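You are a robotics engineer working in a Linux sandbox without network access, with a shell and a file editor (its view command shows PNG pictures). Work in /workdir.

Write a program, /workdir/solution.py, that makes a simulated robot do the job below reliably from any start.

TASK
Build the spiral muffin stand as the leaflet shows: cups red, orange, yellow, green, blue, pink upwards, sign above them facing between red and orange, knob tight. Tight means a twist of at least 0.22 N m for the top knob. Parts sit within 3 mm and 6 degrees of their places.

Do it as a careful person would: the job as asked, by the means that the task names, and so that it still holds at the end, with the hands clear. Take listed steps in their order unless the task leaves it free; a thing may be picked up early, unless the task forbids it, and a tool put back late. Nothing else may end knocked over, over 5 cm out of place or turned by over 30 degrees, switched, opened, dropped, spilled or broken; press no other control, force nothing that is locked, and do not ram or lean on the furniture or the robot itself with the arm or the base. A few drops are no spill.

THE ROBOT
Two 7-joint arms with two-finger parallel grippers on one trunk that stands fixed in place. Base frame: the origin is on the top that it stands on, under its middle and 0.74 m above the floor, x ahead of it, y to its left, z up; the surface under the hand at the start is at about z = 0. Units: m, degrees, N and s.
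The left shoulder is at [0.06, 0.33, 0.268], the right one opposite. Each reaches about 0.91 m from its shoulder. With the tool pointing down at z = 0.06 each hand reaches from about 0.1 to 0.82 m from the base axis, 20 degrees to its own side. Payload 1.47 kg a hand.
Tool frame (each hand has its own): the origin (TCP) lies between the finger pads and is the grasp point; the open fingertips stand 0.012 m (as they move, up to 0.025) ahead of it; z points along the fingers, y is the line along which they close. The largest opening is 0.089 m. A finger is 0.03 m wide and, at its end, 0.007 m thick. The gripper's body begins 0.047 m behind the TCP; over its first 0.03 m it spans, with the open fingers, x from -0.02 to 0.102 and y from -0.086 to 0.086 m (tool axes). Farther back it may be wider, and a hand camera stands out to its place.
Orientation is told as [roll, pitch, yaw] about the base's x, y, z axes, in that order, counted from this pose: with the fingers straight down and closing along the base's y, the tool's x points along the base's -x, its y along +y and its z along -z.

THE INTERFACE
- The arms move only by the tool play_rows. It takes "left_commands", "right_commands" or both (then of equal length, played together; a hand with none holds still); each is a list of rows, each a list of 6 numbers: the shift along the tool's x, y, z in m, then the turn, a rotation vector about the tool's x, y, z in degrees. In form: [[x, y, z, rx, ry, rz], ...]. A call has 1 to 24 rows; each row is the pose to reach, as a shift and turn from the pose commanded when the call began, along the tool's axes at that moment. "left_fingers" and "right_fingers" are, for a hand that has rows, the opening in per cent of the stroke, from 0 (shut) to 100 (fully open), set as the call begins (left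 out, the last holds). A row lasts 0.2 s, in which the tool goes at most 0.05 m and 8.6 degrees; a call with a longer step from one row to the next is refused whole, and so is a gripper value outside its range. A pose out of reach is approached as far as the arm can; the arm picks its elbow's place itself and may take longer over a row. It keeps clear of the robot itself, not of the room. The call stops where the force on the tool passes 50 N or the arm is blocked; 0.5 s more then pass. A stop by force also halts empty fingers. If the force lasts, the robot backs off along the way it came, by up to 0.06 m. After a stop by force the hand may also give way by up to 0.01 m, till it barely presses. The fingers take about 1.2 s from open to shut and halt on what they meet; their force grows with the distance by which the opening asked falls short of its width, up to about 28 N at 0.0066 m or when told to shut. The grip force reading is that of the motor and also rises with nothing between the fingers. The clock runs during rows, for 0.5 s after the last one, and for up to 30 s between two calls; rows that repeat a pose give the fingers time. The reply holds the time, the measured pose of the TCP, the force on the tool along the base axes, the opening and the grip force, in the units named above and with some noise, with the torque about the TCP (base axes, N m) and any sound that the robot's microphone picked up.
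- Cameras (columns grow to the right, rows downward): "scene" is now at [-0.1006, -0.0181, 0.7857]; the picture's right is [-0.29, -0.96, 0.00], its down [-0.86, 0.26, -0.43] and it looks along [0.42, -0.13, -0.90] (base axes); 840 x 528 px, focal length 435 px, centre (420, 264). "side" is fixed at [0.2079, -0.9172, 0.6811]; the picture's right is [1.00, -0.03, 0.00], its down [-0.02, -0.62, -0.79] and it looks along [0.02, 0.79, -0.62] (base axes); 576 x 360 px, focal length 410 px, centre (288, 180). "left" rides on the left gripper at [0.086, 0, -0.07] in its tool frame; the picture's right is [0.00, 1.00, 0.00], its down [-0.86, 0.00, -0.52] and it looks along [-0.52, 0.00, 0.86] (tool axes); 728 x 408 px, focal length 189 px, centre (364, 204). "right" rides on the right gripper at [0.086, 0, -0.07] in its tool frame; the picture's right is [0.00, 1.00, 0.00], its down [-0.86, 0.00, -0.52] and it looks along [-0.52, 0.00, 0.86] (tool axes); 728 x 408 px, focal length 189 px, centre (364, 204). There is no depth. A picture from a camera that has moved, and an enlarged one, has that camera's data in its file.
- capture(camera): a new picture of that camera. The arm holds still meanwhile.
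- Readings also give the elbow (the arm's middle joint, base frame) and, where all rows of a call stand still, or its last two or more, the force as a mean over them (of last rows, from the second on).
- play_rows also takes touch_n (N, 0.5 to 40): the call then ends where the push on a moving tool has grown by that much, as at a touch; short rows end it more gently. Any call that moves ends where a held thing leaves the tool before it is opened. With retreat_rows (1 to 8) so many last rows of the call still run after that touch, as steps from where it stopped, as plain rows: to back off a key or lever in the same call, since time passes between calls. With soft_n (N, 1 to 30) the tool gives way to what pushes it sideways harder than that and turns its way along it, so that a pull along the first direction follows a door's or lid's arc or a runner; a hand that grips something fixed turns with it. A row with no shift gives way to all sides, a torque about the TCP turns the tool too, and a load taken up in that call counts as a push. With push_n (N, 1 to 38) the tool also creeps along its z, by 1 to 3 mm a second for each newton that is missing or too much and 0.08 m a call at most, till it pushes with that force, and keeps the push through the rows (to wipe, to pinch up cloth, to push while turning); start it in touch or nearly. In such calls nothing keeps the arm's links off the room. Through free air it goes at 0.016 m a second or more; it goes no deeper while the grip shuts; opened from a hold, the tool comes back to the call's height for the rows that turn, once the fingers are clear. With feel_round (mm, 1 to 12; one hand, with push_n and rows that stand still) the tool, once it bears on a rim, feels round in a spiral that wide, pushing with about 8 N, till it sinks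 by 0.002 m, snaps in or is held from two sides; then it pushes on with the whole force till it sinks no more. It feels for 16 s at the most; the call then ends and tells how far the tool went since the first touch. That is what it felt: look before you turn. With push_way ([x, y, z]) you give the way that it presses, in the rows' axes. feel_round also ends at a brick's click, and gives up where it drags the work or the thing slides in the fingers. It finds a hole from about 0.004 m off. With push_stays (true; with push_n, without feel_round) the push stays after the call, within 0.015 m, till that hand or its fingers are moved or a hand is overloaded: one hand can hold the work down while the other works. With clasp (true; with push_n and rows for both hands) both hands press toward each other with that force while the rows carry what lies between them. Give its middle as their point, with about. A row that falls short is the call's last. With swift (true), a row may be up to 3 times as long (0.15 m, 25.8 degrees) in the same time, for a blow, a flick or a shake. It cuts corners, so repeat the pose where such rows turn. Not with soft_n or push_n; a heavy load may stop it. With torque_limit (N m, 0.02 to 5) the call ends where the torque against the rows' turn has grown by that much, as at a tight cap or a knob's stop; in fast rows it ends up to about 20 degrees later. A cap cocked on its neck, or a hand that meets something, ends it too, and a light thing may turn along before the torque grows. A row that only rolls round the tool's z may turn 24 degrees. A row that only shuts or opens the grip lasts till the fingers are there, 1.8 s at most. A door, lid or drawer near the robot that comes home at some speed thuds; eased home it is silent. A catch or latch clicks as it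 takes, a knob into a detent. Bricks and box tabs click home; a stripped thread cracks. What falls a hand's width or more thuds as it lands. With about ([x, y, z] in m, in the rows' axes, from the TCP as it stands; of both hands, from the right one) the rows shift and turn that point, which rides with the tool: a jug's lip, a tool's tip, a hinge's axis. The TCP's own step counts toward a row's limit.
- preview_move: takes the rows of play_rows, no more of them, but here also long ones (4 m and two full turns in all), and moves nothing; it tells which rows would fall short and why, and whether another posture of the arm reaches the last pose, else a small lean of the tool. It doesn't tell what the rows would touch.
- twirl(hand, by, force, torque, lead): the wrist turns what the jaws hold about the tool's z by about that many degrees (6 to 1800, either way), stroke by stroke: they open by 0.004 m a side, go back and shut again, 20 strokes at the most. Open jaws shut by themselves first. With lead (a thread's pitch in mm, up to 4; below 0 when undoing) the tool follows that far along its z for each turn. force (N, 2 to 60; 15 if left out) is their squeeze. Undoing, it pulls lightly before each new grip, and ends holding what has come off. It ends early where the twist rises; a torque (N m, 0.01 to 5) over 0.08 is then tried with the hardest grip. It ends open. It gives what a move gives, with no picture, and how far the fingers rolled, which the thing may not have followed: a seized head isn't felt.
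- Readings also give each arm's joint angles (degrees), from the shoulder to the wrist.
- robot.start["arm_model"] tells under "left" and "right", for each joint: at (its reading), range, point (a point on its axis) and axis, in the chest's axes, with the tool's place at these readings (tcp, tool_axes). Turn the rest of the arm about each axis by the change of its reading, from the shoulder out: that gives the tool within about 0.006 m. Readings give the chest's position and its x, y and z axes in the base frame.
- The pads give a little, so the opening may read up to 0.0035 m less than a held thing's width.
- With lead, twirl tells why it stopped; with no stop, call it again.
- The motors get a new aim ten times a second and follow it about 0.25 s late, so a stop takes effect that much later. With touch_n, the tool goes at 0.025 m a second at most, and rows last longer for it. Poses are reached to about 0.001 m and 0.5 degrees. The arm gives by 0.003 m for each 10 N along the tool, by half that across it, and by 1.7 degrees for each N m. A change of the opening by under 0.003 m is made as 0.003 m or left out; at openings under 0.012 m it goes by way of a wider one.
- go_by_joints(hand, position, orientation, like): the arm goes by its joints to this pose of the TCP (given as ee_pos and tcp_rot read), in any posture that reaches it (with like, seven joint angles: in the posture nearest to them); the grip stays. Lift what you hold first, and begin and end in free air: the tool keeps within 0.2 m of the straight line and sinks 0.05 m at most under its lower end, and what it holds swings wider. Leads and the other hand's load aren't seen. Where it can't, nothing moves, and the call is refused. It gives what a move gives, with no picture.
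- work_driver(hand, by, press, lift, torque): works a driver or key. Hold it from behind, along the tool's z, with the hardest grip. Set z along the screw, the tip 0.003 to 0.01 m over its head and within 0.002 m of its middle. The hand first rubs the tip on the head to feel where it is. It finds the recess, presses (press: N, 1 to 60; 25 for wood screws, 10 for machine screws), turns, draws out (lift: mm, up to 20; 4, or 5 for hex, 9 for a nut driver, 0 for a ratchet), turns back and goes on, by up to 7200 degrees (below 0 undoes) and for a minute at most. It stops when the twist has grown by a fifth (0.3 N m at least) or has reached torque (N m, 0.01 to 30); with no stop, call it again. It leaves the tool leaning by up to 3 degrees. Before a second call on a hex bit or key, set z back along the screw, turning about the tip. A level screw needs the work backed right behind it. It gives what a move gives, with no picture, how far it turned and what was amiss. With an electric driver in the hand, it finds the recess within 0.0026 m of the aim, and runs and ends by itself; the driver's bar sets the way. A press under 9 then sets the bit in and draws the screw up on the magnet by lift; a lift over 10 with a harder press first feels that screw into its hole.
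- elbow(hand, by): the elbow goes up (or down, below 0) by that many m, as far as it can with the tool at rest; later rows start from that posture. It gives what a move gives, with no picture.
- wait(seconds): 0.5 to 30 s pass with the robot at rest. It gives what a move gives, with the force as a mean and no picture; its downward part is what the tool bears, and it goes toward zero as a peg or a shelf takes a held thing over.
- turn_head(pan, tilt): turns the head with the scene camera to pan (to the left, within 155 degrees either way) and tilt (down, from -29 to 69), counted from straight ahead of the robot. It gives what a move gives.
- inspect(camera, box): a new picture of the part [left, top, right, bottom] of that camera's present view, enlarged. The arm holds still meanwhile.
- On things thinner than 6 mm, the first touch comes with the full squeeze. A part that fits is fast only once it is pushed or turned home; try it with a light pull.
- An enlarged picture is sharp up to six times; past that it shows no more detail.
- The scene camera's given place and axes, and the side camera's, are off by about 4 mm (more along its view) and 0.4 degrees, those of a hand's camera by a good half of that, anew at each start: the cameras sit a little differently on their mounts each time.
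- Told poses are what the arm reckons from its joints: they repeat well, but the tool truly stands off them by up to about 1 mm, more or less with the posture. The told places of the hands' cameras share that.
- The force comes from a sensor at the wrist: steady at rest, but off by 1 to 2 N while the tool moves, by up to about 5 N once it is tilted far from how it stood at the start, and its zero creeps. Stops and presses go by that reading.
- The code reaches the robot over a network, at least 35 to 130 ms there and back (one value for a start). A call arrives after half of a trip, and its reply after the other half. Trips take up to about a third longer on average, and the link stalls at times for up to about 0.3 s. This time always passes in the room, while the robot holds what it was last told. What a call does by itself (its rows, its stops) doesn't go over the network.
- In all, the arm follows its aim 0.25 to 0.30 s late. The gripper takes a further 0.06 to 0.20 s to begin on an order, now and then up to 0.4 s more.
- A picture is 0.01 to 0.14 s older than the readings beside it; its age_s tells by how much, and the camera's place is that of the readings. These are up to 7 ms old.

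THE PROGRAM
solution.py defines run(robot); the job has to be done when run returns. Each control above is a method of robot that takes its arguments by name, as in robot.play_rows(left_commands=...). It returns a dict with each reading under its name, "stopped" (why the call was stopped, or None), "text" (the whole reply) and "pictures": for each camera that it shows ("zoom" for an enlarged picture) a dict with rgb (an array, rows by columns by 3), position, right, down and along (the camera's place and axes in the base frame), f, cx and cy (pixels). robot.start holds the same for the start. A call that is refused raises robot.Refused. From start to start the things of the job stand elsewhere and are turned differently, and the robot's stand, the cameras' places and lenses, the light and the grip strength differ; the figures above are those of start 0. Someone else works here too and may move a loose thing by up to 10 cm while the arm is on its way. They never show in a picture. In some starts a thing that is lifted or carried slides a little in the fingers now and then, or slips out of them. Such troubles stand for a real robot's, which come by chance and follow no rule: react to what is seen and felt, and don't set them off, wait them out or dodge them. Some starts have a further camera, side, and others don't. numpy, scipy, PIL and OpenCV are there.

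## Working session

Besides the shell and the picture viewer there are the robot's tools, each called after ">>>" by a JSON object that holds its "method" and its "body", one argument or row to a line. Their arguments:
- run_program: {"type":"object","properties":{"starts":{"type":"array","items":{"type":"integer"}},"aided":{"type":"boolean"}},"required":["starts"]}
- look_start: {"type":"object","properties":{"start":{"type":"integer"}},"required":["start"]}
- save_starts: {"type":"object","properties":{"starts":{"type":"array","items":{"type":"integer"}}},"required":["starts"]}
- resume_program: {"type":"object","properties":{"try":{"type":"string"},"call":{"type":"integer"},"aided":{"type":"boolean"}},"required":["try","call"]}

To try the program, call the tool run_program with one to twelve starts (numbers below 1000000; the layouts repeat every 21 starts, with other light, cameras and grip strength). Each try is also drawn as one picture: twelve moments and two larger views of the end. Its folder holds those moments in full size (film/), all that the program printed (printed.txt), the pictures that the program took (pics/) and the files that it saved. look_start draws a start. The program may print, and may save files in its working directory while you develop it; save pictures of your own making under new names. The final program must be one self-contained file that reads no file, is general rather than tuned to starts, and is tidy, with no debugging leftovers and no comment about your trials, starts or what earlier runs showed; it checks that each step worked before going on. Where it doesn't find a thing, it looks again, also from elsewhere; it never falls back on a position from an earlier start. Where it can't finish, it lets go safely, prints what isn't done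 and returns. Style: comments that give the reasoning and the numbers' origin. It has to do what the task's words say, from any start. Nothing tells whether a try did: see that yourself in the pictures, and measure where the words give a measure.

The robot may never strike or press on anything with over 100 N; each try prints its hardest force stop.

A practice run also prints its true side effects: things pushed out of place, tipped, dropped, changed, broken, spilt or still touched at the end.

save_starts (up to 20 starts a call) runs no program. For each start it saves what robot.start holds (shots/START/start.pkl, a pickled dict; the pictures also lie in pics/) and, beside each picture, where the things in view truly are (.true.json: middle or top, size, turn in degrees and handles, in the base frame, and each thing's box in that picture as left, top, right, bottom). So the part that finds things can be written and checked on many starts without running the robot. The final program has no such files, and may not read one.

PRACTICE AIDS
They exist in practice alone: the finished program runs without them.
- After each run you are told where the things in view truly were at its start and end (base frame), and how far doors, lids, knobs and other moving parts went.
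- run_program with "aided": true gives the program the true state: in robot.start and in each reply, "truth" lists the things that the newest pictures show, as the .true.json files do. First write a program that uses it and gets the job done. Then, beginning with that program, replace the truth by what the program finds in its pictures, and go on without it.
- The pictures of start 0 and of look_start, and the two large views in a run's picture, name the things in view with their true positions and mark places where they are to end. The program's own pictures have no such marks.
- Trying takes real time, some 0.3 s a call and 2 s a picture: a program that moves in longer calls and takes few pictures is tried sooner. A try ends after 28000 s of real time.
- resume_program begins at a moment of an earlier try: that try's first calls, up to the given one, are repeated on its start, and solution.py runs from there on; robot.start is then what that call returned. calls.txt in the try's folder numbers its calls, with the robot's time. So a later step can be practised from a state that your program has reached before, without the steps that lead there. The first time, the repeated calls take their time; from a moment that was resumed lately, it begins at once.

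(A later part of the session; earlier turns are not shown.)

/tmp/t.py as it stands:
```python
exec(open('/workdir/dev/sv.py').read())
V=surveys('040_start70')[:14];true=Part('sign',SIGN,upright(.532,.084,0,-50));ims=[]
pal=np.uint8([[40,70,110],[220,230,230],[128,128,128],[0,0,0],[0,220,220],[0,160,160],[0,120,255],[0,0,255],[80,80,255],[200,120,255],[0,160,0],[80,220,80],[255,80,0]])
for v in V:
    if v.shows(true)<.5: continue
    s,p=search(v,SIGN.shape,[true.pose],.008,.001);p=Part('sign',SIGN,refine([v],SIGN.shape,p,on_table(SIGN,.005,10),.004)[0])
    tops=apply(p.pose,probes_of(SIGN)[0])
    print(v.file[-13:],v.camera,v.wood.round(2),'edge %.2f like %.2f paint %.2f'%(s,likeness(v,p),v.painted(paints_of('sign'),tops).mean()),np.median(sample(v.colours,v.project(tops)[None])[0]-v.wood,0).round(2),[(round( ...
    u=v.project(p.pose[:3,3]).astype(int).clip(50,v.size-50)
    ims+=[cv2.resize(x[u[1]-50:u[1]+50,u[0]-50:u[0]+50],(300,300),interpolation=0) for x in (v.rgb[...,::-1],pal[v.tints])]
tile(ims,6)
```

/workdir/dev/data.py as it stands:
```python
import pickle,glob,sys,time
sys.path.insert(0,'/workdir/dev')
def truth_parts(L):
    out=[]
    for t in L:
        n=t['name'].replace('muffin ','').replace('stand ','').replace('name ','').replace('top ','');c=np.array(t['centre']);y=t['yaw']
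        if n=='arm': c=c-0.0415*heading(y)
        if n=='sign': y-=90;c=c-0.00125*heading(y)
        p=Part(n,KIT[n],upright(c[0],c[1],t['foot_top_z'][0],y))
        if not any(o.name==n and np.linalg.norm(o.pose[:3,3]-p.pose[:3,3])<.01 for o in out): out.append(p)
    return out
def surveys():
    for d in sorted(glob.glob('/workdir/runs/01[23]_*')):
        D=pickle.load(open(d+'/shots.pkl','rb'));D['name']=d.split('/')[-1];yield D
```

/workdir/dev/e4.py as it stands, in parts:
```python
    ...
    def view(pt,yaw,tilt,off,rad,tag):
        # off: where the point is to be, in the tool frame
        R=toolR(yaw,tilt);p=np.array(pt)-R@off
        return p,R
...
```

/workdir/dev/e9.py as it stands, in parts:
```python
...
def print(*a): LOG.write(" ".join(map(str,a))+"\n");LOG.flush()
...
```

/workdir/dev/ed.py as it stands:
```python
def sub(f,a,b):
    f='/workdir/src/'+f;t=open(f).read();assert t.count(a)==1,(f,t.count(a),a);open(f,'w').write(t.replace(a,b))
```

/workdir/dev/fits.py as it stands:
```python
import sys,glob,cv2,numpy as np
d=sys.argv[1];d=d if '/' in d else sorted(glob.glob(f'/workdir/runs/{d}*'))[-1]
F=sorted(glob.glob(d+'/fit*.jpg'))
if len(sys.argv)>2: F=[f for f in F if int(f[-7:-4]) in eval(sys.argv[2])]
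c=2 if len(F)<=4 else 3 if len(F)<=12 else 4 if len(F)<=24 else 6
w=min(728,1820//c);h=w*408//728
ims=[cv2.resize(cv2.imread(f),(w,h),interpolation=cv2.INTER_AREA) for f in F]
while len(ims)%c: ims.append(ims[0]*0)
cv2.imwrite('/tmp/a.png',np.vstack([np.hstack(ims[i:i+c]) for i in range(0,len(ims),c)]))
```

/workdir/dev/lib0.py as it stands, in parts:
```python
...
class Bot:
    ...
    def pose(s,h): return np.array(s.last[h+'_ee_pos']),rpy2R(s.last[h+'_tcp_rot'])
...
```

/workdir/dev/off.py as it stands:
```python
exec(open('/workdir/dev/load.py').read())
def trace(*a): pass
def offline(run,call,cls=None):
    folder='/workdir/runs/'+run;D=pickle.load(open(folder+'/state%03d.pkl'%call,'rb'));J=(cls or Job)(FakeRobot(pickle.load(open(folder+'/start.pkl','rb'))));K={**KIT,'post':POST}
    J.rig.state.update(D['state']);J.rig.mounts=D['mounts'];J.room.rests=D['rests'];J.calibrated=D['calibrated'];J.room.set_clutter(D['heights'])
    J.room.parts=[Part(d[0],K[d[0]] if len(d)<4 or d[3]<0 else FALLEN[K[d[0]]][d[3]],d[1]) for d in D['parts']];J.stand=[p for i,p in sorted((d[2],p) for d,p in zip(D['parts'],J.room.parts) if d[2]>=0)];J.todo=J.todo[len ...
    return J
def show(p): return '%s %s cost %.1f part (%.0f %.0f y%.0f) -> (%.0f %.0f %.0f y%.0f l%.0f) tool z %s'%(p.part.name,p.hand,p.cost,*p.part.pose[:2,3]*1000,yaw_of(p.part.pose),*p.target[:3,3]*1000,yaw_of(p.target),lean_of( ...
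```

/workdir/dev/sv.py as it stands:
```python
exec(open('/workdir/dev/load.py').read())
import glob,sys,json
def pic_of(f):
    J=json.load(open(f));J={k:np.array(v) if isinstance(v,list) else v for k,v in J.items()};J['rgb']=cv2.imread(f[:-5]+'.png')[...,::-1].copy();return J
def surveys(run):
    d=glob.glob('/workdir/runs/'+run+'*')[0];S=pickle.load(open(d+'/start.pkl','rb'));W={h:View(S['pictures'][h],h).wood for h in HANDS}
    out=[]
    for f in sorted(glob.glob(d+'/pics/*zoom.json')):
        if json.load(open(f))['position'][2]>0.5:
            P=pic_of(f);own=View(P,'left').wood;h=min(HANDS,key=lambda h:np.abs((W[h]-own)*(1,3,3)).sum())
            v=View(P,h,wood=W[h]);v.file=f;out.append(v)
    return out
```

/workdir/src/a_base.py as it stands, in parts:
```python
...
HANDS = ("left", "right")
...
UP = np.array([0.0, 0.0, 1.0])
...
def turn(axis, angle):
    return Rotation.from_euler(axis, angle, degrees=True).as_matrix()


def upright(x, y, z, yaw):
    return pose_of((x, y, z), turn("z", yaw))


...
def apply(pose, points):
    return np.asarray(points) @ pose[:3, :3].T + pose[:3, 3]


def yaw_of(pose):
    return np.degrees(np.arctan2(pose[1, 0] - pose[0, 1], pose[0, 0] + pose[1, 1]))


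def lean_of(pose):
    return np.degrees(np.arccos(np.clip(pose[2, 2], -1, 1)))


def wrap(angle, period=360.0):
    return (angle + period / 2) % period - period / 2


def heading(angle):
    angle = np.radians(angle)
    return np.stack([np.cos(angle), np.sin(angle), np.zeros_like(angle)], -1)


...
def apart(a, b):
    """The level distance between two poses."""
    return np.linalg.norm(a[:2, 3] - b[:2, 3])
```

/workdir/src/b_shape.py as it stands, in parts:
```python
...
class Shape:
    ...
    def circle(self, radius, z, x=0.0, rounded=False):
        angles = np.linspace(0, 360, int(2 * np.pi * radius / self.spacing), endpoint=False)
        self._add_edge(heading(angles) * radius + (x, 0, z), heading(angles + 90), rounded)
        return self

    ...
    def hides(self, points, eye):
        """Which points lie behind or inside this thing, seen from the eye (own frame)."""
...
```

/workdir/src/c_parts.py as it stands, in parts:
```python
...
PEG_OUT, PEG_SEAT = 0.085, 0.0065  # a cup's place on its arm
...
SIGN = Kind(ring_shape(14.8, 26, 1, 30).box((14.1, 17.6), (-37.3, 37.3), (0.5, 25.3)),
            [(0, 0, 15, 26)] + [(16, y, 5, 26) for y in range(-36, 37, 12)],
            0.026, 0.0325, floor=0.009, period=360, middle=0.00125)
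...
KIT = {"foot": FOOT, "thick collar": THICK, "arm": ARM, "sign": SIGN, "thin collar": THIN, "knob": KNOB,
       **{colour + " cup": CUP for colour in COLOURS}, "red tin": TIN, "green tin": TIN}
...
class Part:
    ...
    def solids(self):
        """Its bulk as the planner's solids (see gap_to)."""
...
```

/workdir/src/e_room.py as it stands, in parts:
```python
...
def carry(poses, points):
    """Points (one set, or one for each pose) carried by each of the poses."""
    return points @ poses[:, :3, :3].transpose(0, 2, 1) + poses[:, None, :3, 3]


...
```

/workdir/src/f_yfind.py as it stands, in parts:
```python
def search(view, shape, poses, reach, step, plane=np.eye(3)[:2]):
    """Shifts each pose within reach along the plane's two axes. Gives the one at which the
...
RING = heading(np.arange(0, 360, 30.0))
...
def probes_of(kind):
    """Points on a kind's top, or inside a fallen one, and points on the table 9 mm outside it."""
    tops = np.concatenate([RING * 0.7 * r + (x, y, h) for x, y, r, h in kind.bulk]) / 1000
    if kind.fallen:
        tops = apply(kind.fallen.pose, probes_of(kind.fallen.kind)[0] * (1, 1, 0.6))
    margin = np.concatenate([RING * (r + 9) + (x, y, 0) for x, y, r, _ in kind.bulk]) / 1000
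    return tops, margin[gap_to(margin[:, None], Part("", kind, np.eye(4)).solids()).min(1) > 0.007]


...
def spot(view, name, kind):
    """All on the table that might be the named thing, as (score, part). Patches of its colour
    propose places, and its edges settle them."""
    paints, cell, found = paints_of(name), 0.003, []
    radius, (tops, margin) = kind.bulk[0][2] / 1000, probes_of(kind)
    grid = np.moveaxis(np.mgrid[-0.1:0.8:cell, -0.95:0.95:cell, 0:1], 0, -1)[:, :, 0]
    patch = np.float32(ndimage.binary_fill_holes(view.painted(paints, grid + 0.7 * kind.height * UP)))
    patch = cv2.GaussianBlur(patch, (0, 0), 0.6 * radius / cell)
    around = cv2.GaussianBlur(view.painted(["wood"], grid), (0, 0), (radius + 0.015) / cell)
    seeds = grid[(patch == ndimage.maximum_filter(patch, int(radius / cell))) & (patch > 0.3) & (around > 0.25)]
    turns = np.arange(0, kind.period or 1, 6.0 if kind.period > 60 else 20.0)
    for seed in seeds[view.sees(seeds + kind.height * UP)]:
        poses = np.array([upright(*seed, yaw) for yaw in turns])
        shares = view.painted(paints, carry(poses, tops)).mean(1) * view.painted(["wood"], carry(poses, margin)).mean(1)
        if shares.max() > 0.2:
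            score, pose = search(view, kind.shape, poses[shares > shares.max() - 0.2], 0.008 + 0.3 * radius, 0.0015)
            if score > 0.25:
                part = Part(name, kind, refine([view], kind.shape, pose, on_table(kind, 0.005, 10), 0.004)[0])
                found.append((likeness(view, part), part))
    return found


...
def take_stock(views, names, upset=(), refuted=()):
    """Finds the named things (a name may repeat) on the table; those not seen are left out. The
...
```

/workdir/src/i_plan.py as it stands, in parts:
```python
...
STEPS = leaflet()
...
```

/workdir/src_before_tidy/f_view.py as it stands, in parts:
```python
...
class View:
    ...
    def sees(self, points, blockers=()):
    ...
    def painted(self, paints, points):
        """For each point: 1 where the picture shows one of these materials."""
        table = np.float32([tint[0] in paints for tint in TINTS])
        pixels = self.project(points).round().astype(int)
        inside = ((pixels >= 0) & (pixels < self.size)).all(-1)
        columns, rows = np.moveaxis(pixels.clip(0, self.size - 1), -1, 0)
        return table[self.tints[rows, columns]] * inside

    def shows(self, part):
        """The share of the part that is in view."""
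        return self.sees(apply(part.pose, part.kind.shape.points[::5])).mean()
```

```bash
cd /workdir; cat > /tmp/q.py <<'E'
exec(open('/workdir/dev/load.py').read())
import glob
for f in sorted(glob.glob('runs/040_start48/fit*.pkl')):
    D=pickle.load(open(f,'rb'))
    if 'green' in D['tag']: print(f,D['tag'])
E
python /tmp/q.py; for r in runs/04*/log.txt runs/039*/log.txt runs/038*/log.txt; do awk -v r=$r '/line up .* cup/{name=$5" "$6; sh=$7" "$8" "$9; n=0; on=1} on&&/ run .*touch/{n++} /seat .* cup|TROUBLE/{if(on&&n>0)print r,name,sh,n; on=0}' $r; done
```

```text
runs/040_start48/fit094.pkl locate green cup
runs/040_start48/fit095.pkl locate green cup
runs/040_start48/fit096.pkl held green cup
runs/040_start48/fit097.pkl held green cup
runs/040_start48/fit099.pkl line up green cup
runs/040_start48/fit105.pkl locate green cup
runs/040_start48/fit106.pkl locate green cup
runs/040_start48/fit107.pkl held green cup
runs/040_start48/fit108.pkl held green cup
runs/040_start48/fit110.pkl line up green cup
runs/040_start48/fit111.pkl seat green cup
runs/040_start48/log.txt green cup [2.42 -0.39 0.82 7
runs/040_start48/log.txt green cup [0.59 -0.38 0.29 3
runs/040_start50/log.txt yellow cup [2.46 -0.07 0.49 5
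runs/040_start60/log.txt red cup [1.53 0.31 0.20 3
runs/040_start63/log.txt blue cup [-1.03 -0.44 0.14 3
runs/040_start66/log.txt orange cup [1.91 0.94 0.53 4
runs/040_start66/log.txt yellow cup [0.75 1.42 0.24 4
runs/040_start66/log.txt green cup [2.45 -0.23 0.23 6
runs/040_start66/log.txt blue cup [0.11 -1.21 -0.37 4
runs/040_start71/log.txt yellow cup [1.91 0.01 0.85 1
runs/040_start75/log.txt yellow cup [0.87 -1.75 -0.01 1
runs/040_start75/log.txt pink cup [-1.07 1.44 -0.57 1
runs/039_start34/log.txt pink cup [-0.83 0.22 -0.29 1
runs/039_start37/log.txt orange cup [1.01 0.07 0.24 1
runs/039_start37/log.txt pink cup [-1.42 0.04 -0.64 4
runs/039_start44/log.txt blue cup [-0.05 -0.69 -1.27 1
runs/039_start46/log.txt blue cup [-0.30 -0.47 0.37 4
runs/039_start51/log.txt green cup [0.87 -2.41 0.29 1
runs/039_start52/log.txt orange cup [1.98 2.42 0.38 3
runs/039_start52/log.txt green cup [1.38 -0.60 0.19 4
runs/039_start52/log.txt blue cup [0.12 -2.42 -0.08 4
runs/039_start52/log.txt pink cup [-1.58 0.74 -0.35 1
runs/039_start56/log.txt blue cup [0.22 -0.56 -0.20 5
runs/038_start32/log.txt red cup [0.26 -2.80 -0.99 3
runs/038_start32/log.txt yellow cup [-1.17 -0.27 -0.14 4
runs/038_start32/log.txt blue cup [0.04 -0.62 -0.03 2
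runs/038_start34/log.txt green cup [-0.79 0.36 -1.08 3
runs/038_start38/log.txt blue cup [0.36 -0.01 -0.36 1
runs/038_start40/log.txt orange cup [-0.56 0.75 -0.57 3
runs/038_start40/log.txt pink cup [-0.37 0.31 -1.06 1
runs/038_start46/log.txt orange cup [2.49 -1.66 -0.75 7
runs/038_start46/log.txt green cup [-2.10 -1.26 -1.02 4
runs/038_start49/log.txt yellow cup [0.38 -0.41 -0.44 3
runs/038_start54/log.txt yellow cup [0.30 -0.44 -0.31 1
```

```bash
cd /workdir; python dev/fits.py 040_start48 "[96,97,98,99,107,108,109,110]"
```

```text
(no output)
```

View /tmp/a.png

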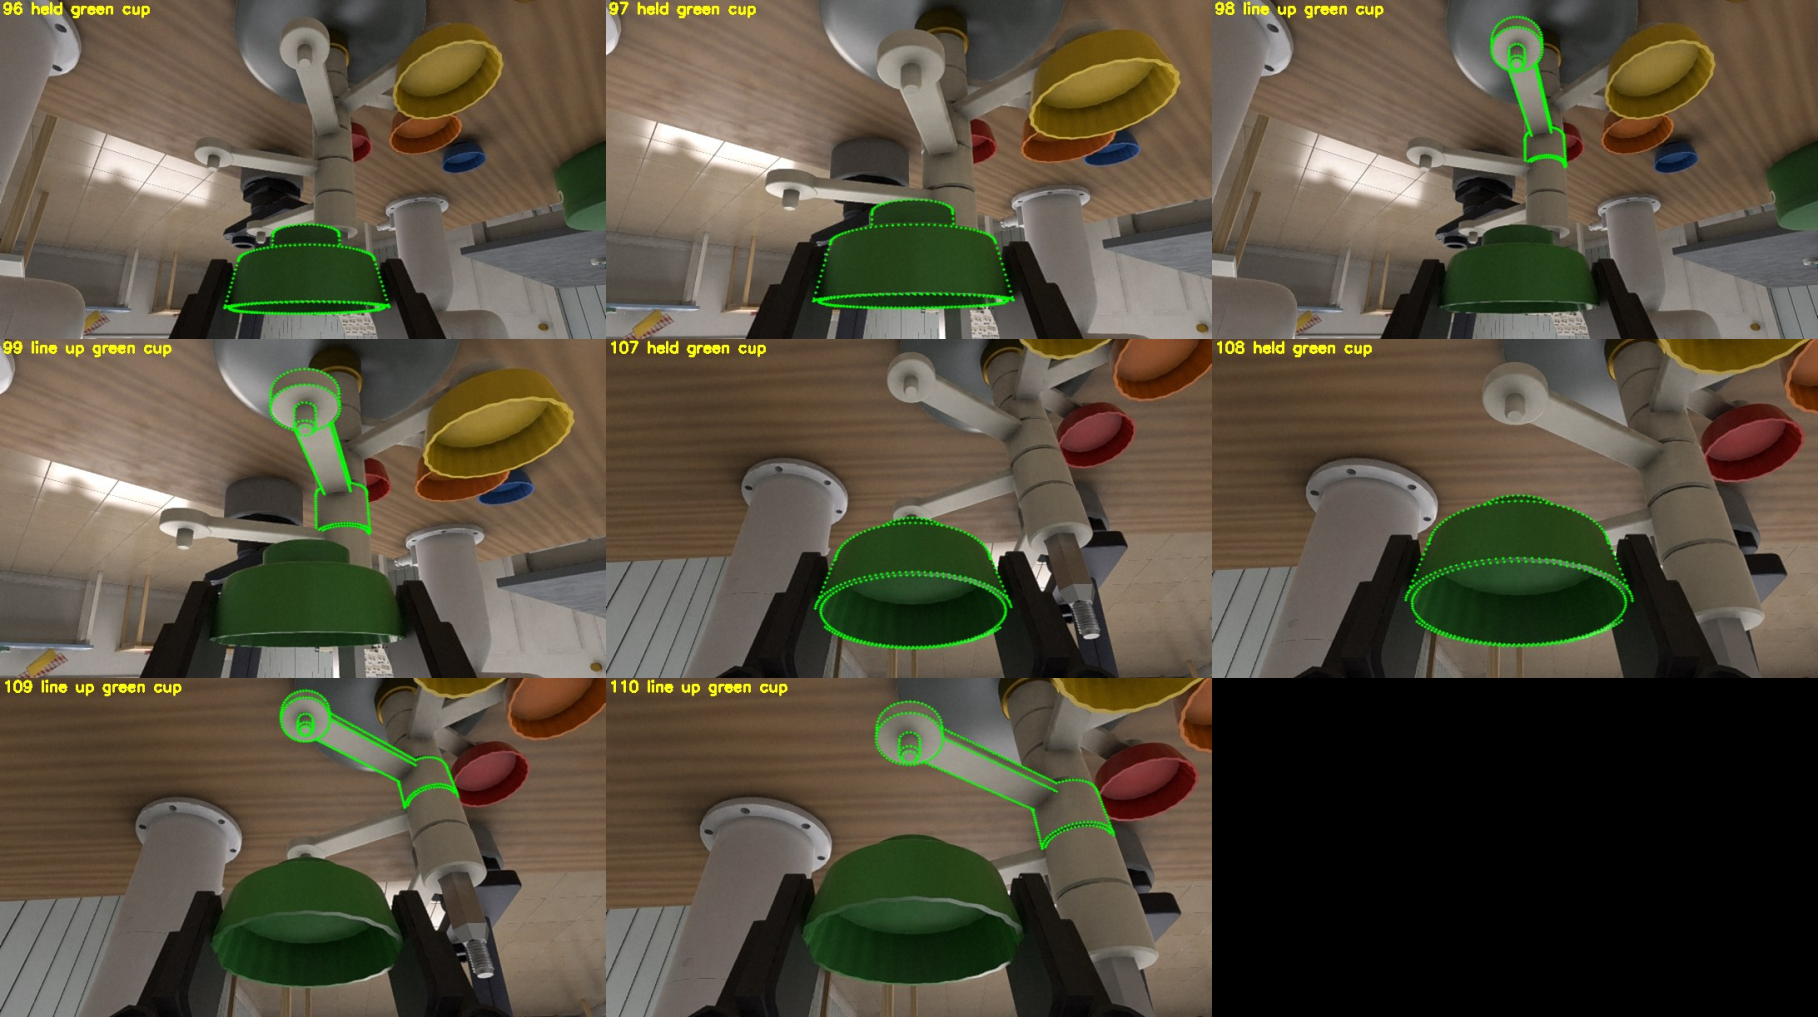

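```bash
cd /workdir; cat > /tmp/q.py <<'E'
exec(open('/workdir/dev/load.py').read())
import glob,re
rows=[]
for d in sorted(glob.glob('runs/03[89]*')+glob.glob('runs/040*')):
    fits=[]
    for f in sorted(glob.glob(d+'/fit*.pkl')):
        D=pickle.load(open(f,'rb'))
        if D['tag'].startswith('line up') and 'cup' in D['tag']: fits.append((f,D))
    L=open(d+'/log.txt').read().split('\n');k=0
    for i,l in enumerate(L):
        if re.search('line up .* cup',l):
            f,D=fits[k];k+=1
            sh=np.array(re.search(r'\[(.*) mm',l).group(1).split(),float);n=0;zs=[];end=None;tz=[];F=[]
            for m in L[i+1:]:
                if ' run ' in m and 'touch' in m: n+=1;tz.append(float(m.split()[3]))
                if ' feel ' in m: zs.append(float(m.split()[3]));F.append(np.array(re.search(r'\[(.*?)\]',m).group(1).split(),float))
                if ' seat ' in m or 'TROUBLE' in m: end=m;break
            eye=D['views'][-1]['pose'][:3,3];p=D['pose'][:3,3];az=np.degrees(np.arctan2(*(eye-p)[1::-1]));el=np.degrees(np.arctan2((eye-p)[2],np.hypot(*(eye-p)[:2])))
            tilt=np.degrees(np.arccos(-D['views'][-1]['pose'][2,2]))
            rows.append((f,n,az,sh,zs[-1]-p[2] if zs else np.nan))
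            print(f[5:],D['views'][0]['camera'][0],'n',n,'dir rel cam %4s'%(round(wrap(60*(n-1)-az)) if 0<n<7 else ''),'arm rel cam %4.0f'%wrap(yaw_of(D['pose'])-az),'el %.0f'%el,'dz fit %5.2f'%sh[2],'contact-fit %5.2f'%(1000*rows[-1][-1]),'F',F[-1] if F else '', 'touch %.1f'%(1000*(np.mean(tz)-p[2])) if tz else '')
pickle.dump(rows,open('/tmp/rows.pkl','wb'))
E
python /tmp/q.py > /tmp/o.txt; grep -v " n 0 " /tmp/o.txt; python - <<'E'
import pickle,numpy as np
R=pickle.load(open('/tmp/rows.pkl','rb'))
for c in (lambda n:n==0,lambda n:n>0):
    r=[x for x in R if c(x[1])];print(len(r),np.mean([x[3][2] for x in r]),np.std([x[3][2] for x in r]),np.nanmean([x[4] for x in r])*1000,np.nanstd([x[4] for x in r])*1000)
E
```

```text
038_start32/fit087.pkl l n 3 dir rel cam  104 arm rel cam  -45 el 50 dz fit -0.99 contact-fit -0.32 F [-0.3 -0.4  2.2] touch 7.9
038_start32/fit101.pkl r n 4 dir rel cam -121 arm rel cam  150 el 74 dz fit -0.14 contact-fit -2.21 F [0.2 0.2 1.2] touch 5.9
038_start32/fit117.pkl r n 2 dir rel cam  -75 arm rel cam   74 el 38 dz fit -0.03 contact-fit -2.28 F [ 0.  -0.5  1.7] touch 5.5
038_start34/fit101.pkl r n 3 dir rel cam  173 arm rel cam -150 el 62 dz fit -1.08 contact-fit -1.36 F [-0.3  0.4  2.5] touch 7.0
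038_start38/fit106.pkl l n 1 dir rel cam  165 arm rel cam   15 el 50 dz fit -0.36 contact-fit -2.18 F [0.6 0.4 2.2] touch 6.8
038_start40/fit078.pkl r n 3 dir rel cam  113 arm rel cam   32 el 62 dz fit -0.57 contact-fit -2.08 F [-0.3 -0.6  2.1] touch 6.9
038_start40/fit106.pkl r n 1 dir rel cam -129 arm rel cam  150 el 62 dz fit -1.06 contact-fit -1.04 F [-0.1 -0.2  2.7] touch 6.2
038_start46/fit083.pkl l n 7 dir rel cam      arm rel cam   -1 el 50 dz fit -0.75 contact-fit  5.27 F [0.1 0.3 3.1] touch 6.1
038_start46/fit105.pkl l n 4 dir rel cam  149 arm rel cam   -2 el 47 dz fit -1.02 contact-fit -2.04 F [0.6 0.3 3. ] touch 7.5
038_start49/fit086.pkl l n 3 dir rel cam   90 arm rel cam   -1 el 50 dz fit -0.44 contact-fit -2.08 F [-0.3  0.   2.2] touch 6.6
038_start54/fit095.pkl r n 1 dir rel cam  -29 arm rel cam    1 el 50 dz fit -0.31 contact-fit -1.38 F [-0.5 -0.2  2.7] touch 7.6
039_start34/fit116.pkl r n 1 dir rel cam -144 arm rel cam  132 el 62 dz fit -0.29 contact-fit -2.08 F [ 0.  -0.2  1.3] touch 4.2
039_start37/fit094.pkl r n 1 dir rel cam   18 arm rel cam  -15 el 51 dz fit  0.24 contact-fit -2.06 F [-0.7  0.7  2.5] touch 5.6
039_start37/fit129.pkl r n 4 dir rel cam  122 arm rel cam  148 el 50 dz fit -0.64 contact-fit -2.03 F [0.7 0.5 2.1] touch 6.5
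039_start44/fit105.pkl r n 1 dir rel cam -117 arm rel cam   88 el 39 dz fit -1.27 contact-fit -1.02 F [0.1 0.2 2.3] touch 5.9
039_start46/fit104.pkl l n 4 dir rel cam  147 arm rel cam   58 el 50 dz fit  0.37 contact-fit -2.38 F [ 0.1 -1.3  1.5] touch 6.4
039_start51/fit101.pkl r n 1 dir rel cam  -89 arm rel cam   58 el 44 dz fit  0.29 contact-fit -2.12 F [ 0.1 -0.5  1.9] touch 2.5
039_start52/fit089.pkl l n 3 dir rel cam -150 arm rel cam    2 el 50 dz fit  0.38 contact-fit -2.04 F [0.  0.3 1.7] touch 6.8
039_start52/fit103.pkl l n 4 dir rel cam  149 arm rel cam    1 el 50 dz fit  0.19 contact-fit -2.21 F [-0.3 -0.3  0.2] touch 6.0
039_start52/fit110.pkl l n 4 dir rel cam  149 arm rel cam   60 el 45 dz fit -0.08 contact-fit -2.33 F [ 0.2 -0.3  1.3] touch 6.3
039_start52/fit117.pkl l n 1 dir rel cam   59 arm rel cam -149 el 50 dz fit -0.35 contact-fit -1.92 F [-0.3  0.3  2.6] touch 5.1
039_start56/fit103.pkl r n 5 dir rel cam  149 arm rel cam   58 el 40 dz fit -0.20 contact-fit -1.97 F [ 0.2 -0.4  3.3] touch 6.9
040_start48/fit099.pkl l n 7 dir rel cam      arm rel cam   14 el 39 dz fit  0.82 contact-fit   nan F  touch 6.2
040_start48/fit110.pkl l n 3 dir rel cam  125 arm rel cam   60 el 50 dz fit  0.29 contact-fit -2.26 F [ 0.  -0.3  1.8] touch 6.4
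040_start50/fit085.pkl r n 5 dir rel cam  149 arm rel cam   -1 el 38 dz fit  0.49 contact-fit -2.11 F [ 0.3 -0.5  0.6] touch 5.8
040_start60/fit073.pkl l n 3 dir rel cam  151 arm rel cam    1 el 50 dz fit  0.20 contact-fit -2.15 F [-0.9  0.4  1.1] touch 6.2
040_start63/fit100.pkl l n 3 dir rel cam  137 arm rel cam -166 el 74 dz fit  0.14 contact-fit -2.15 F [ 0.1 -0.9  2.1] touch 6.3
040_start66/fit081.pkl l n 4 dir rel cam -125 arm rel cam    1 el 39 dz fit  0.53 contact-fit -2.01 F [-1.1  1.4  0.9] touch 5.7
040_start66/fit088.pkl l n 4 dir rel cam  160 arm rel cam  -15 el 62 dz fit  0.24 contact-fit -1.83 F [-0.5  0.   2.4] touch 6.6
040_start66/fit095.pkl l n 6 dir rel cam -126 arm rel cam   -1 el 39 dz fit  0.23 contact-fit -2.63 F [-1.  -1.5  1.9] touch 5.7
040_start66/fit102.pkl l n 4 dir rel cam  130 arm rel cam   75 el 39 dz fit -0.37 contact-fit -2.17 F [-0.1 -0.4  2.1] touch 6.8
040_start71/fit088.pkl r n 1 dir rel cam  -90 arm rel cam   -1 el 38 dz fit  0.85 contact-fit -2.43 F [-0.1 -0.5  1. ] touch 6.1
040_start75/fit105.pkl r n 1 dir rel cam  -29 arm rel cam    1 el 44 dz fit -0.01 contact-fit -2.35 F [-0.1  0.   1.3] touch 5.0
040_start75/fit126.pkl r n 1 dir rel cam    2 arm rel cam -149 el 51 dz fit -0.57 contact-fit -1.65 F [-0.3  0.1  2.4] touch 4.9
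166 -0.11379518072289158 0.4648338803941864 -1.8847584118834648 0.4548988508010738
34 -0.15500000000000003 0.5473854970246664 -1.746567040940539 1.322930279421405
```

```bash
cd /workdir; ls runs | tr '\n' ' '; grep -l "in hand .* cup.*TRUE" runs/*/log.txt | tr '\n' ' '; head -c 1500 runs/040_start48/calls.txt; grep -n "^ *59[0-9]" runs/040_start48/calls.txt | cut -c1-300
```

```text
002_start0 003_start0 004_start0 005_start18 006_start18 007_start18 008_start18 009_start18 010_start18 011_start18 012_start22 012_start33 013_start105 013_start107 013_start108 013_start109 013_start111 013_start112 013_start113 013_start114 013_start115 013_start119 013_start121 013_start124 014_start18 015_start18 015_start3 015_start5 015_start9 016_start0 016_start18 016_start5 016_start9 017_start0 017_start18 017_start5 017_start9 018_start5 019_start5 020_start5 021_start1 021_start10 021_start12 021_start14 021_start16 021_start18 021_start3 021_start5 022_start10 023_start1 024_start1 025_start1 026_start1 027_start1 027_start10 027_start12 027_start23 027_start25 027_start27 027_start28 027_start29 028_start0 029_start0 030_start0 031_start0 032_start1 033_start1 034_start10 035_start4 036_start11 037_start11 038_start24 038_start26 038_start32 038_start34 038_start36 038_start37 038_start38 038_start40 038_start43 038_start46 038_start49 038_start54 039_start26 039_start34 039_start37 039_start42 039_start44 039_start46 039_start48 039_start50 039_start51 039_start52 039_start56 039_start60 040_start37 040_start48 040_start50 040_start60 040_start63 040_start66 040_start70 040_start71 040_start75 040_start77 040_start81 040_start82 runs/017_start0/log.txt runs/017_start9/log.txt runs/021_start1/log.txt runs/021_start14/log.txt runs/021_start18/log.txt 1 1.6 s play_rows
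2 3.7 s play_rows
3 3.8 s capture
4 3.9 s capture
5 4.0 s capture
6 5.2 s capture
7 7.9 s go_by_joints
8 9.2 s go_by_joints
9 10.9 s go_by_joints
10 12.6 s go_by_joints
11 14.3 s go_by_joints
12 16.0 s go_by_joints
13 17.7 s go_by_joints
14 19.4 s go_by_joints
15 19.5 s capture
16 19.7 s capture
17 20.0 s inspect
18 21.3 s go_by_joints
19 21.4 s capture
20 21.6 s inspect
21 23.5 s go_by_joints
22 25.3 s go_by_joints
23 25.4 s capture
24 25.6 s inspect
25 27.1 s go_by_joints
26 27.2 s capture
27 27.4 s inspect
28 29.7 s go_by_joints
29 31.9 s go_by_joints
30 32.1 s capture
31 32.3 s inspect
32 33.5 s go_by_joints
33 33.6 s capture
34 33.9 s inspect
35 35.9 s go_by_joints
36 37.2 s go_by_joints
37 37.3 s capture
38 37.5 s inspect
39 37.6 s capture
40 39.2 s go_by_joints
41 40.8 s go_by_joints
42 42.2 s go_by_joints
43 44.2 s go_by_joints
44 45.5 s go_by_joints
45 47.5 s go_by_joints
46 47.6 s capture
47 47.8 s capture
48 48.1 s inspect
49 50.0 s go_by_joints
50 50.1 s capture
51 50.3 s inspect
52 52.3 s go_by_joints
53 52.4 s capture
54 52.7 s inspect
55 54.1 s go_by_joints
56 55.6 s go_by_joints
57 57.0 s go_by_joints
58 57.2 s capture
59 57.4 s inspect
60 59.8 s go_by_joints
61 62.1 s go_by_joints
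62 62.2 s capture
63 62.4 s inspect
64 64.3 s go_by_joints
65 64.4 s capture
66 64.7 s inspect
67 68.6 s go_by_joints
68 68.7 s capture
69 69.0 s inspect
70 69.1 s capture
71 100.5 s play_rows
72 101.9 s go_by_joints
73 103.3 s go_by_joints
74 104.7 s go_by_joints
590:590 835.3 s play_rows
591:591 837.4 s play_rows
592:592 838.4 s play_rows
593:593 839.5 s play_rows
594:594 841.4 s play_rows
595:595 842.4 s play_rows
596:596 843.5 s play_rows
597:597 845.4 s play_rows
598:598 846.4 s play_rows
599:599 847.5 s play_rows
```

```bash
cd /workdir; cat > /tmp/q.py <<'E'
exec(open('/workdir/dev/load.py').read())
import glob,re
def centre(T,name,c):
    L=[t for t in T if name in t['name']]
    return min(L,key=lambda t:np.linalg.norm(np.array(t['centre'])-c)) if L else None
for d in sorted(glob.glob('runs/021*')+glob.glob('runs/017*')+glob.glob('runs/027*')):
    last=None
    for f in sorted(glob.glob(d+'/fit*.pkl')):
        D=pickle.load(open(f,'rb'))
        if not D.get('truth'): continue
        if D['tag'].startswith('line up') and 'cup' in D['tag']:
            name=D['tag'][8:];v=D['views'][-1];eye=v['pose'][:3,3];p=D['pose']
            cup=[P for n,P in v['blockers'] if isinstance(n,str) and 'cup' in n][-1]
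            c=apply(cup,(0,0,.014));tc=centre(D['truth'],name,c)
            a=apply(p,(0.0415-PEG_OUT,0,.013-PEG_SEAT));ta=centre(D['truth'],'arm',a)
            if tc is None or ta is None: continue
            peg=np.array(ta['centre'])+(PEG_OUT-0.0415)*heading(ta['yaw'])+(PEG_SEAT-.013)*UP
            az=np.degrees(np.arctan2(*(eye-p[:3,3])[1::-1]));R=turn('z',az)
            e1=(np.array(tc['centre'])-c)@R*1000;e2=(peg-p[:3,3])@R*1000
            print(f[5:],'cup',e1.round(1),'peg',e2.round(1),'rel',(e2-e1).round(1),'lean %.1f'%lean_of(cup))
E
python /tmp/q.py
```

```text
(no output)
```

```bash
cd /workdir; cp -r src src_040; python /tmp/t.py 2>&1 | tail -20; cat dev/ed.py
```

```text
072_zoom.json right [4.33 0.23 0.45] edge 0.66 like 0.58 paint 0.51 [-0.52 -0.18 -0.28] [(np.float64(0.59), -49)]
103_zoom.json right [4.33 0.23 0.45] edge 0.62 like 0.52 paint 0.50 [-0.48 -0.11 -0.2 ] [(np.float64(0.51), -49)]
111_zoom.json left [4.43 0.22 0.46] edge 0.78 like 0.72 paint 0.55 [-0.32 -0.14 -0.23] [(np.float64(0.33), 177)]
121_zoom.json left [4.43 0.22 0.46] edge 0.70 like 0.24 paint 0.33 [-0.64 -0.26 -0.38] [(np.float64(0.23), -54)]
247_zoom.json right [4.33 0.23 0.45] edge 0.79 like 0.67 paint 0.50 [-0.33 -0.13 -0.18] [(np.float64(0.47), 82)]
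def sub(f,a,b):
    f='/workdir/src/'+f;t=open(f).read();assert t.count(a)==1,(f,t.count(a),a);open(f,'w').write(t.replace(a,b))
```

```bash
cd /workdir; cat > dev/sg.py <<'E'
exec(open('/workdir/dev/sv.py').read())
import re
cache='/tmp/sg.pkl'
import os
if not os.path.exists(cache):
    out=[]
    for d in sorted(glob.glob('runs/03[89]*')+glob.glob('runs/040*')):
        m=re.search(r'locate sign <(\S+) (\S+) \S+ y(\S+)',open(d+'/log.txt').read())
        true=upright(float(m[1])/1000,float(m[2])/1000,0,float(m[3])) if m else upright(.532,.084,0,-50) if '70' in d else None
        if true is None: continue
        S=pickle.load(open(d+'/start.pkl','rb'));W={h:View(S['pictures'][h],h).wood for h in HANDS};n=0
        for f in sorted(glob.glob(d+'/pics/*zoom.json')):
            if json.load(open(f))['position'][2]>0.5:
                P=pic_of(f);own=View(P,'left').wood;h=min(HANDS,key=lambda h:np.abs((W[h]-own)*(1,3,3)).sum())
                if View(P,h,wood=W[h]).shows(Part('sign',SIGN,true))>.8: out.append((f,h,W[h],true));n+=1
                if n>=(5 if '70' in d else 2): break
    pickle.dump(out,open(cache,'wb'))
def test():
    res=[]
    for f,h,w,true in pickle.load(open(cache,'rb')):
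        v=View(pic_of(f),h,wood=w);S=spot(v,'sign',SIGN)
        good=[s for s,p in S if apart(p.pose,true)<.012 and abs(wrap(yaw_of(p.pose)-yaw_of(true)))<12]
        bad=[s for s,p in S if not(apart(p.pose,true)<.012 and abs(wrap(yaw_of(p.pose)-yaw_of(true)))<12)]
        res.append((max(good,default=0),max(bad,default=0)))
        if res[-1][0]<.55 or res[-1][1]>.4: print(f[5:],np.round(res[-1],2))
    res=np.array(res);print(len(res),'good mean %.2f <.45: %d; bad max %.2f'%(res[:,0].mean(),(res[:,0]<.45).sum(),res[:,1].max()))
if __name__=='__main__': test()
E
time python dev/sg.py
```

```text
038_start34/pics/039_zoom.json [0.   0.44]
038_start36/pics/075_zoom.json [0.53 0.  ]
038_start46/pics/1005_zoom.json [0.   0.17]
038_start49/pics/074_zoom.json [0.   0.12]
039_start34/pics/039_zoom.json [0.51 0.  ]
039_start34/pics/069_zoom.json [0.53 0.  ]
039_start46/pics/102_zoom.json [0.47 0.  ]
039_start51/pics/042_zoom.json [0.   0.31]
040_start37/pics/043_zoom.json [0.   0.21]
040_start70/pics/103_zoom.json [0.51 0.  ]
040_start70/pics/111_zoom.json [0.   0.33]
040_start70/pics/247_zoom.json [0.   0.47]
040_start70/pics/465_zoom.json [0.54 0.06]
65 good mean 0.56 <.45: 7; bad max 0.47
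real	0m25.771s
user	0m24.316s
sys	0m1.031s
```

```bash
cd /workdir; python - <<'E'
exec(open('/workdir/dev/ed.py').read())
sub('f_yfind.py','''    if kind.fallen:
        tops = apply(kind.fallen.pose, probes_of(kind.fallen.kind)[0] * (1, 1, 0.6))
''','''    tops = tops[kind.shape.hides(tops * (1, 1, 0), 10 * UP)]  # the bulk is wider than a thin plate
    if kind.fallen:
        tops = apply(kind.fallen.pose, probes_of(kind.fallen.kind)[0] * (1, 1, 0.6))
''')
E
python dev/sg.py; python - <<'E'
exec(open('/workdir/dev/ed.py').read())
sub('f_yfind.py','''        poses = np.array([upright(*seed, yaw) for yaw in turns])
        shares = view.painted(paints, carry(poses, tops)).mean(1) * view.painted(["wood"], carry(poses, margin)).mean(1)
''','''        poses = np.array([upright(*seed, yaw) for yaw in turns])
        shares = np.max([view.painted(paints, carry(poses, tops) + shift).mean(1)
                         * view.painted(["wood"], carry(poses, margin) + shift).mean(1) for shift in shifts], 0)
''')
sub('f_yfind.py','''    for seed in seeds[view.sees(seeds + kind.height * UP)]:
''','''    shifts = (np.zeros(3), *(0.006 * RING[::2]))  # a patch's middle is not quite the thing's
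    for seed in seeds[view.sees(seeds + kind.height * UP)]:
''')
E
time python dev/sg.py
```

```text
038_start46/pics/1005_zoom.json [0.  0.1]
038_start49/pics/074_zoom.json [0.   0.53]
040_start70/pics/111_zoom.json [0.   0.48]
040_start70/pics/247_zoom.json [0.   0.47]
65 good mean 0.62 <.45: 4; bad max 0.53
038_start46/pics/1005_zoom.json [0.   0.26]
65 good mean 0.66 <.45: 1; bad max 0.34
real	0m29.502s
user	0m29.404s
sys	0m0.324s
```

```bash
cd /workdir; cat > dev/cmp.py <<'E'
import sys
t=open('/workdir/dev/load.py').read().replace("/workdir/src/","/workdir/%s/"%sys.argv[1]);exec(t)
import glob,json,time
def pic_of(f):
    J=json.load(open(f));J={k:np.array(v) if isinstance(v,list) else v for k,v in J.items()};J['rgb']=cv2.imread(f[:-5]+'.png')[...,::-1].copy();return J
out={};t0=time.time()
for d in sorted(glob.glob('/workdir/runs/03[89]*')+glob.glob('/workdir/runs/040*')):
    S=pickle.load(open(d+'/start.pkl','rb'));W={h:View(S['pictures'][h],h).wood for h in HANDS};V=[]
    for f in sorted(glob.glob(d+'/pics/???_zoom.json')):
        if json.load(open(f))['position'][2]>0.5 and len(V)<2:
            h=HANDS[len(V)];V.append(View(pic_of(f),h,wood=W[h]))
    names=[n for n,_ in STEPS];F=take_stock(V,names)
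    out[d[-11:]]=[(p.name,p.pose,max(s for v in V for s,q in v.sightings[(p.name,p.kind)] if apart(q.pose,p.pose)<.015)) for p in F]
pickle.dump(out,open('/tmp/cmp_%s.pkl'%sys.argv[1],'wb'));print(time.time()-t0)
E
(python dev/cmp.py src_040 &  python dev/cmp.py src; wait); python - <<'E'
exec(open('/workdir/dev/load.py').read())
A,B=[pickle.load(open('/tmp/cmp_%s.pkl'%s,'rb')) for s in ('src_040','src')]
for k in A:
    same=lambda a,b:a[0]==b[0] and apart(a[1],b[1])<.004 and abs(wrap(yaw_of(a[1])-yaw_of(b[1]),KIT[a[0]].period or 1))<8
    x=[(a[0],(a[1][:2,3]*1000).round(),round(yaw_of(a[1])),round(a[2],2)) for a in A[k] if not any(same(a,b) for b in B[k])]
    y=[(a[0],(a[1][:2,3]*1000).round(),round(yaw_of(a[1])),round(a[2],2)) for a in B[k] if not any(same(a,b) for b in A[k])]
    if x or y or len(B[k])<16: print(k,len(A[k]),len(B[k]),'old only',x,'new only',y)
E
```

```text
179.7943503856659
215.2303786277771
038_start34 16 16 old only [('sign', array([ 321., -223.]), -146, np.float64(0.56))] new only [('sign', array([ 321., -213.]), -146, np.float64(0.7))]
038_start40 16 16 old only [('sign', array([ 365., -278.]), 168, np.float64(0.62))] new only [('sign', array([ 358., -280.]), 167, np.float64(0.67))]
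038_start46 15 15 old only [] new only []
038_start49 15 16 old only [] new only [('sign', array([527.,  81.]), -49, np.float64(0.66))]
038_start54 15 15 old only [] new only []
039_start34 16 16 old only [('sign', array([ 321., -223.]), -146, np.float64(0.53))] new only [('sign', array([ 321., -213.]), -146, np.float64(0.7))]
039_start42 16 16 old only [('sign', array([ 391., -286.]), 167, np.float64(0.66))] new only [('sign', array([ 385., -287.]), 167, np.float64(0.67))]
039_start46 15 15 old only [] new only []
039_start52 15 15 old only [] new only []
040_start75 15 15 old only [] new only []
040_start82 16 16 old only [('sign', array([ 364., -278.]), 167, np.float64(0.68))] new only [('sign', array([ 361., -275.]), 168, np.float64(0.69))]
```

```bash
cd /workdir; cat > /tmp/q.py <<'E'
exec(open('/workdir/dev/off.py').read())
for run,call in (('040_start70',243),('040_start70',426),('040_start81',763)):
    J=offline(run,call);print(run,call,J.step)
    im=np.full((700,700,3),255,np.uint8);c=J.stand[0].pose[:2,3]
    P=lambda p:(int(350-(p[1]-c[1])*1600),int(350-(p[0]-c[0])*1600))
    for p in J.room.parts:
        for s in p.solids(): cv2.circle(im,P(s),int(s[3]*1600),(0,0,200) if p in J.stand else (0,120,0),1)
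        cv2.putText(im,'%s %.0f'%(p.name,p.pose[2,3]*1000),P(apply(p.pose,(.085*(p.name=='arm'),0,0))),0,.4,(0,0,0))
    for s in J.room.trunk: cv2.circle(im,P(s),int((s[3]+s[5])*1600),(200,0,0),1)
    for a in J.rig.arms.values(): cv2.circle(im,P(a.shoulder),int(.047*1600),(200,0,0),2)
    cv2.imwrite('/tmp/m%d.png'%call,im)
cv2.imwrite('/tmp/a.png',np.hstack([cv2.imread('/tmp/m%d.png'%c) for c in (243,426,763)]))
E
python /tmp/q.py
```

```text
040_start70 243 2
040_start70 426 6
040_start81 763 14
```

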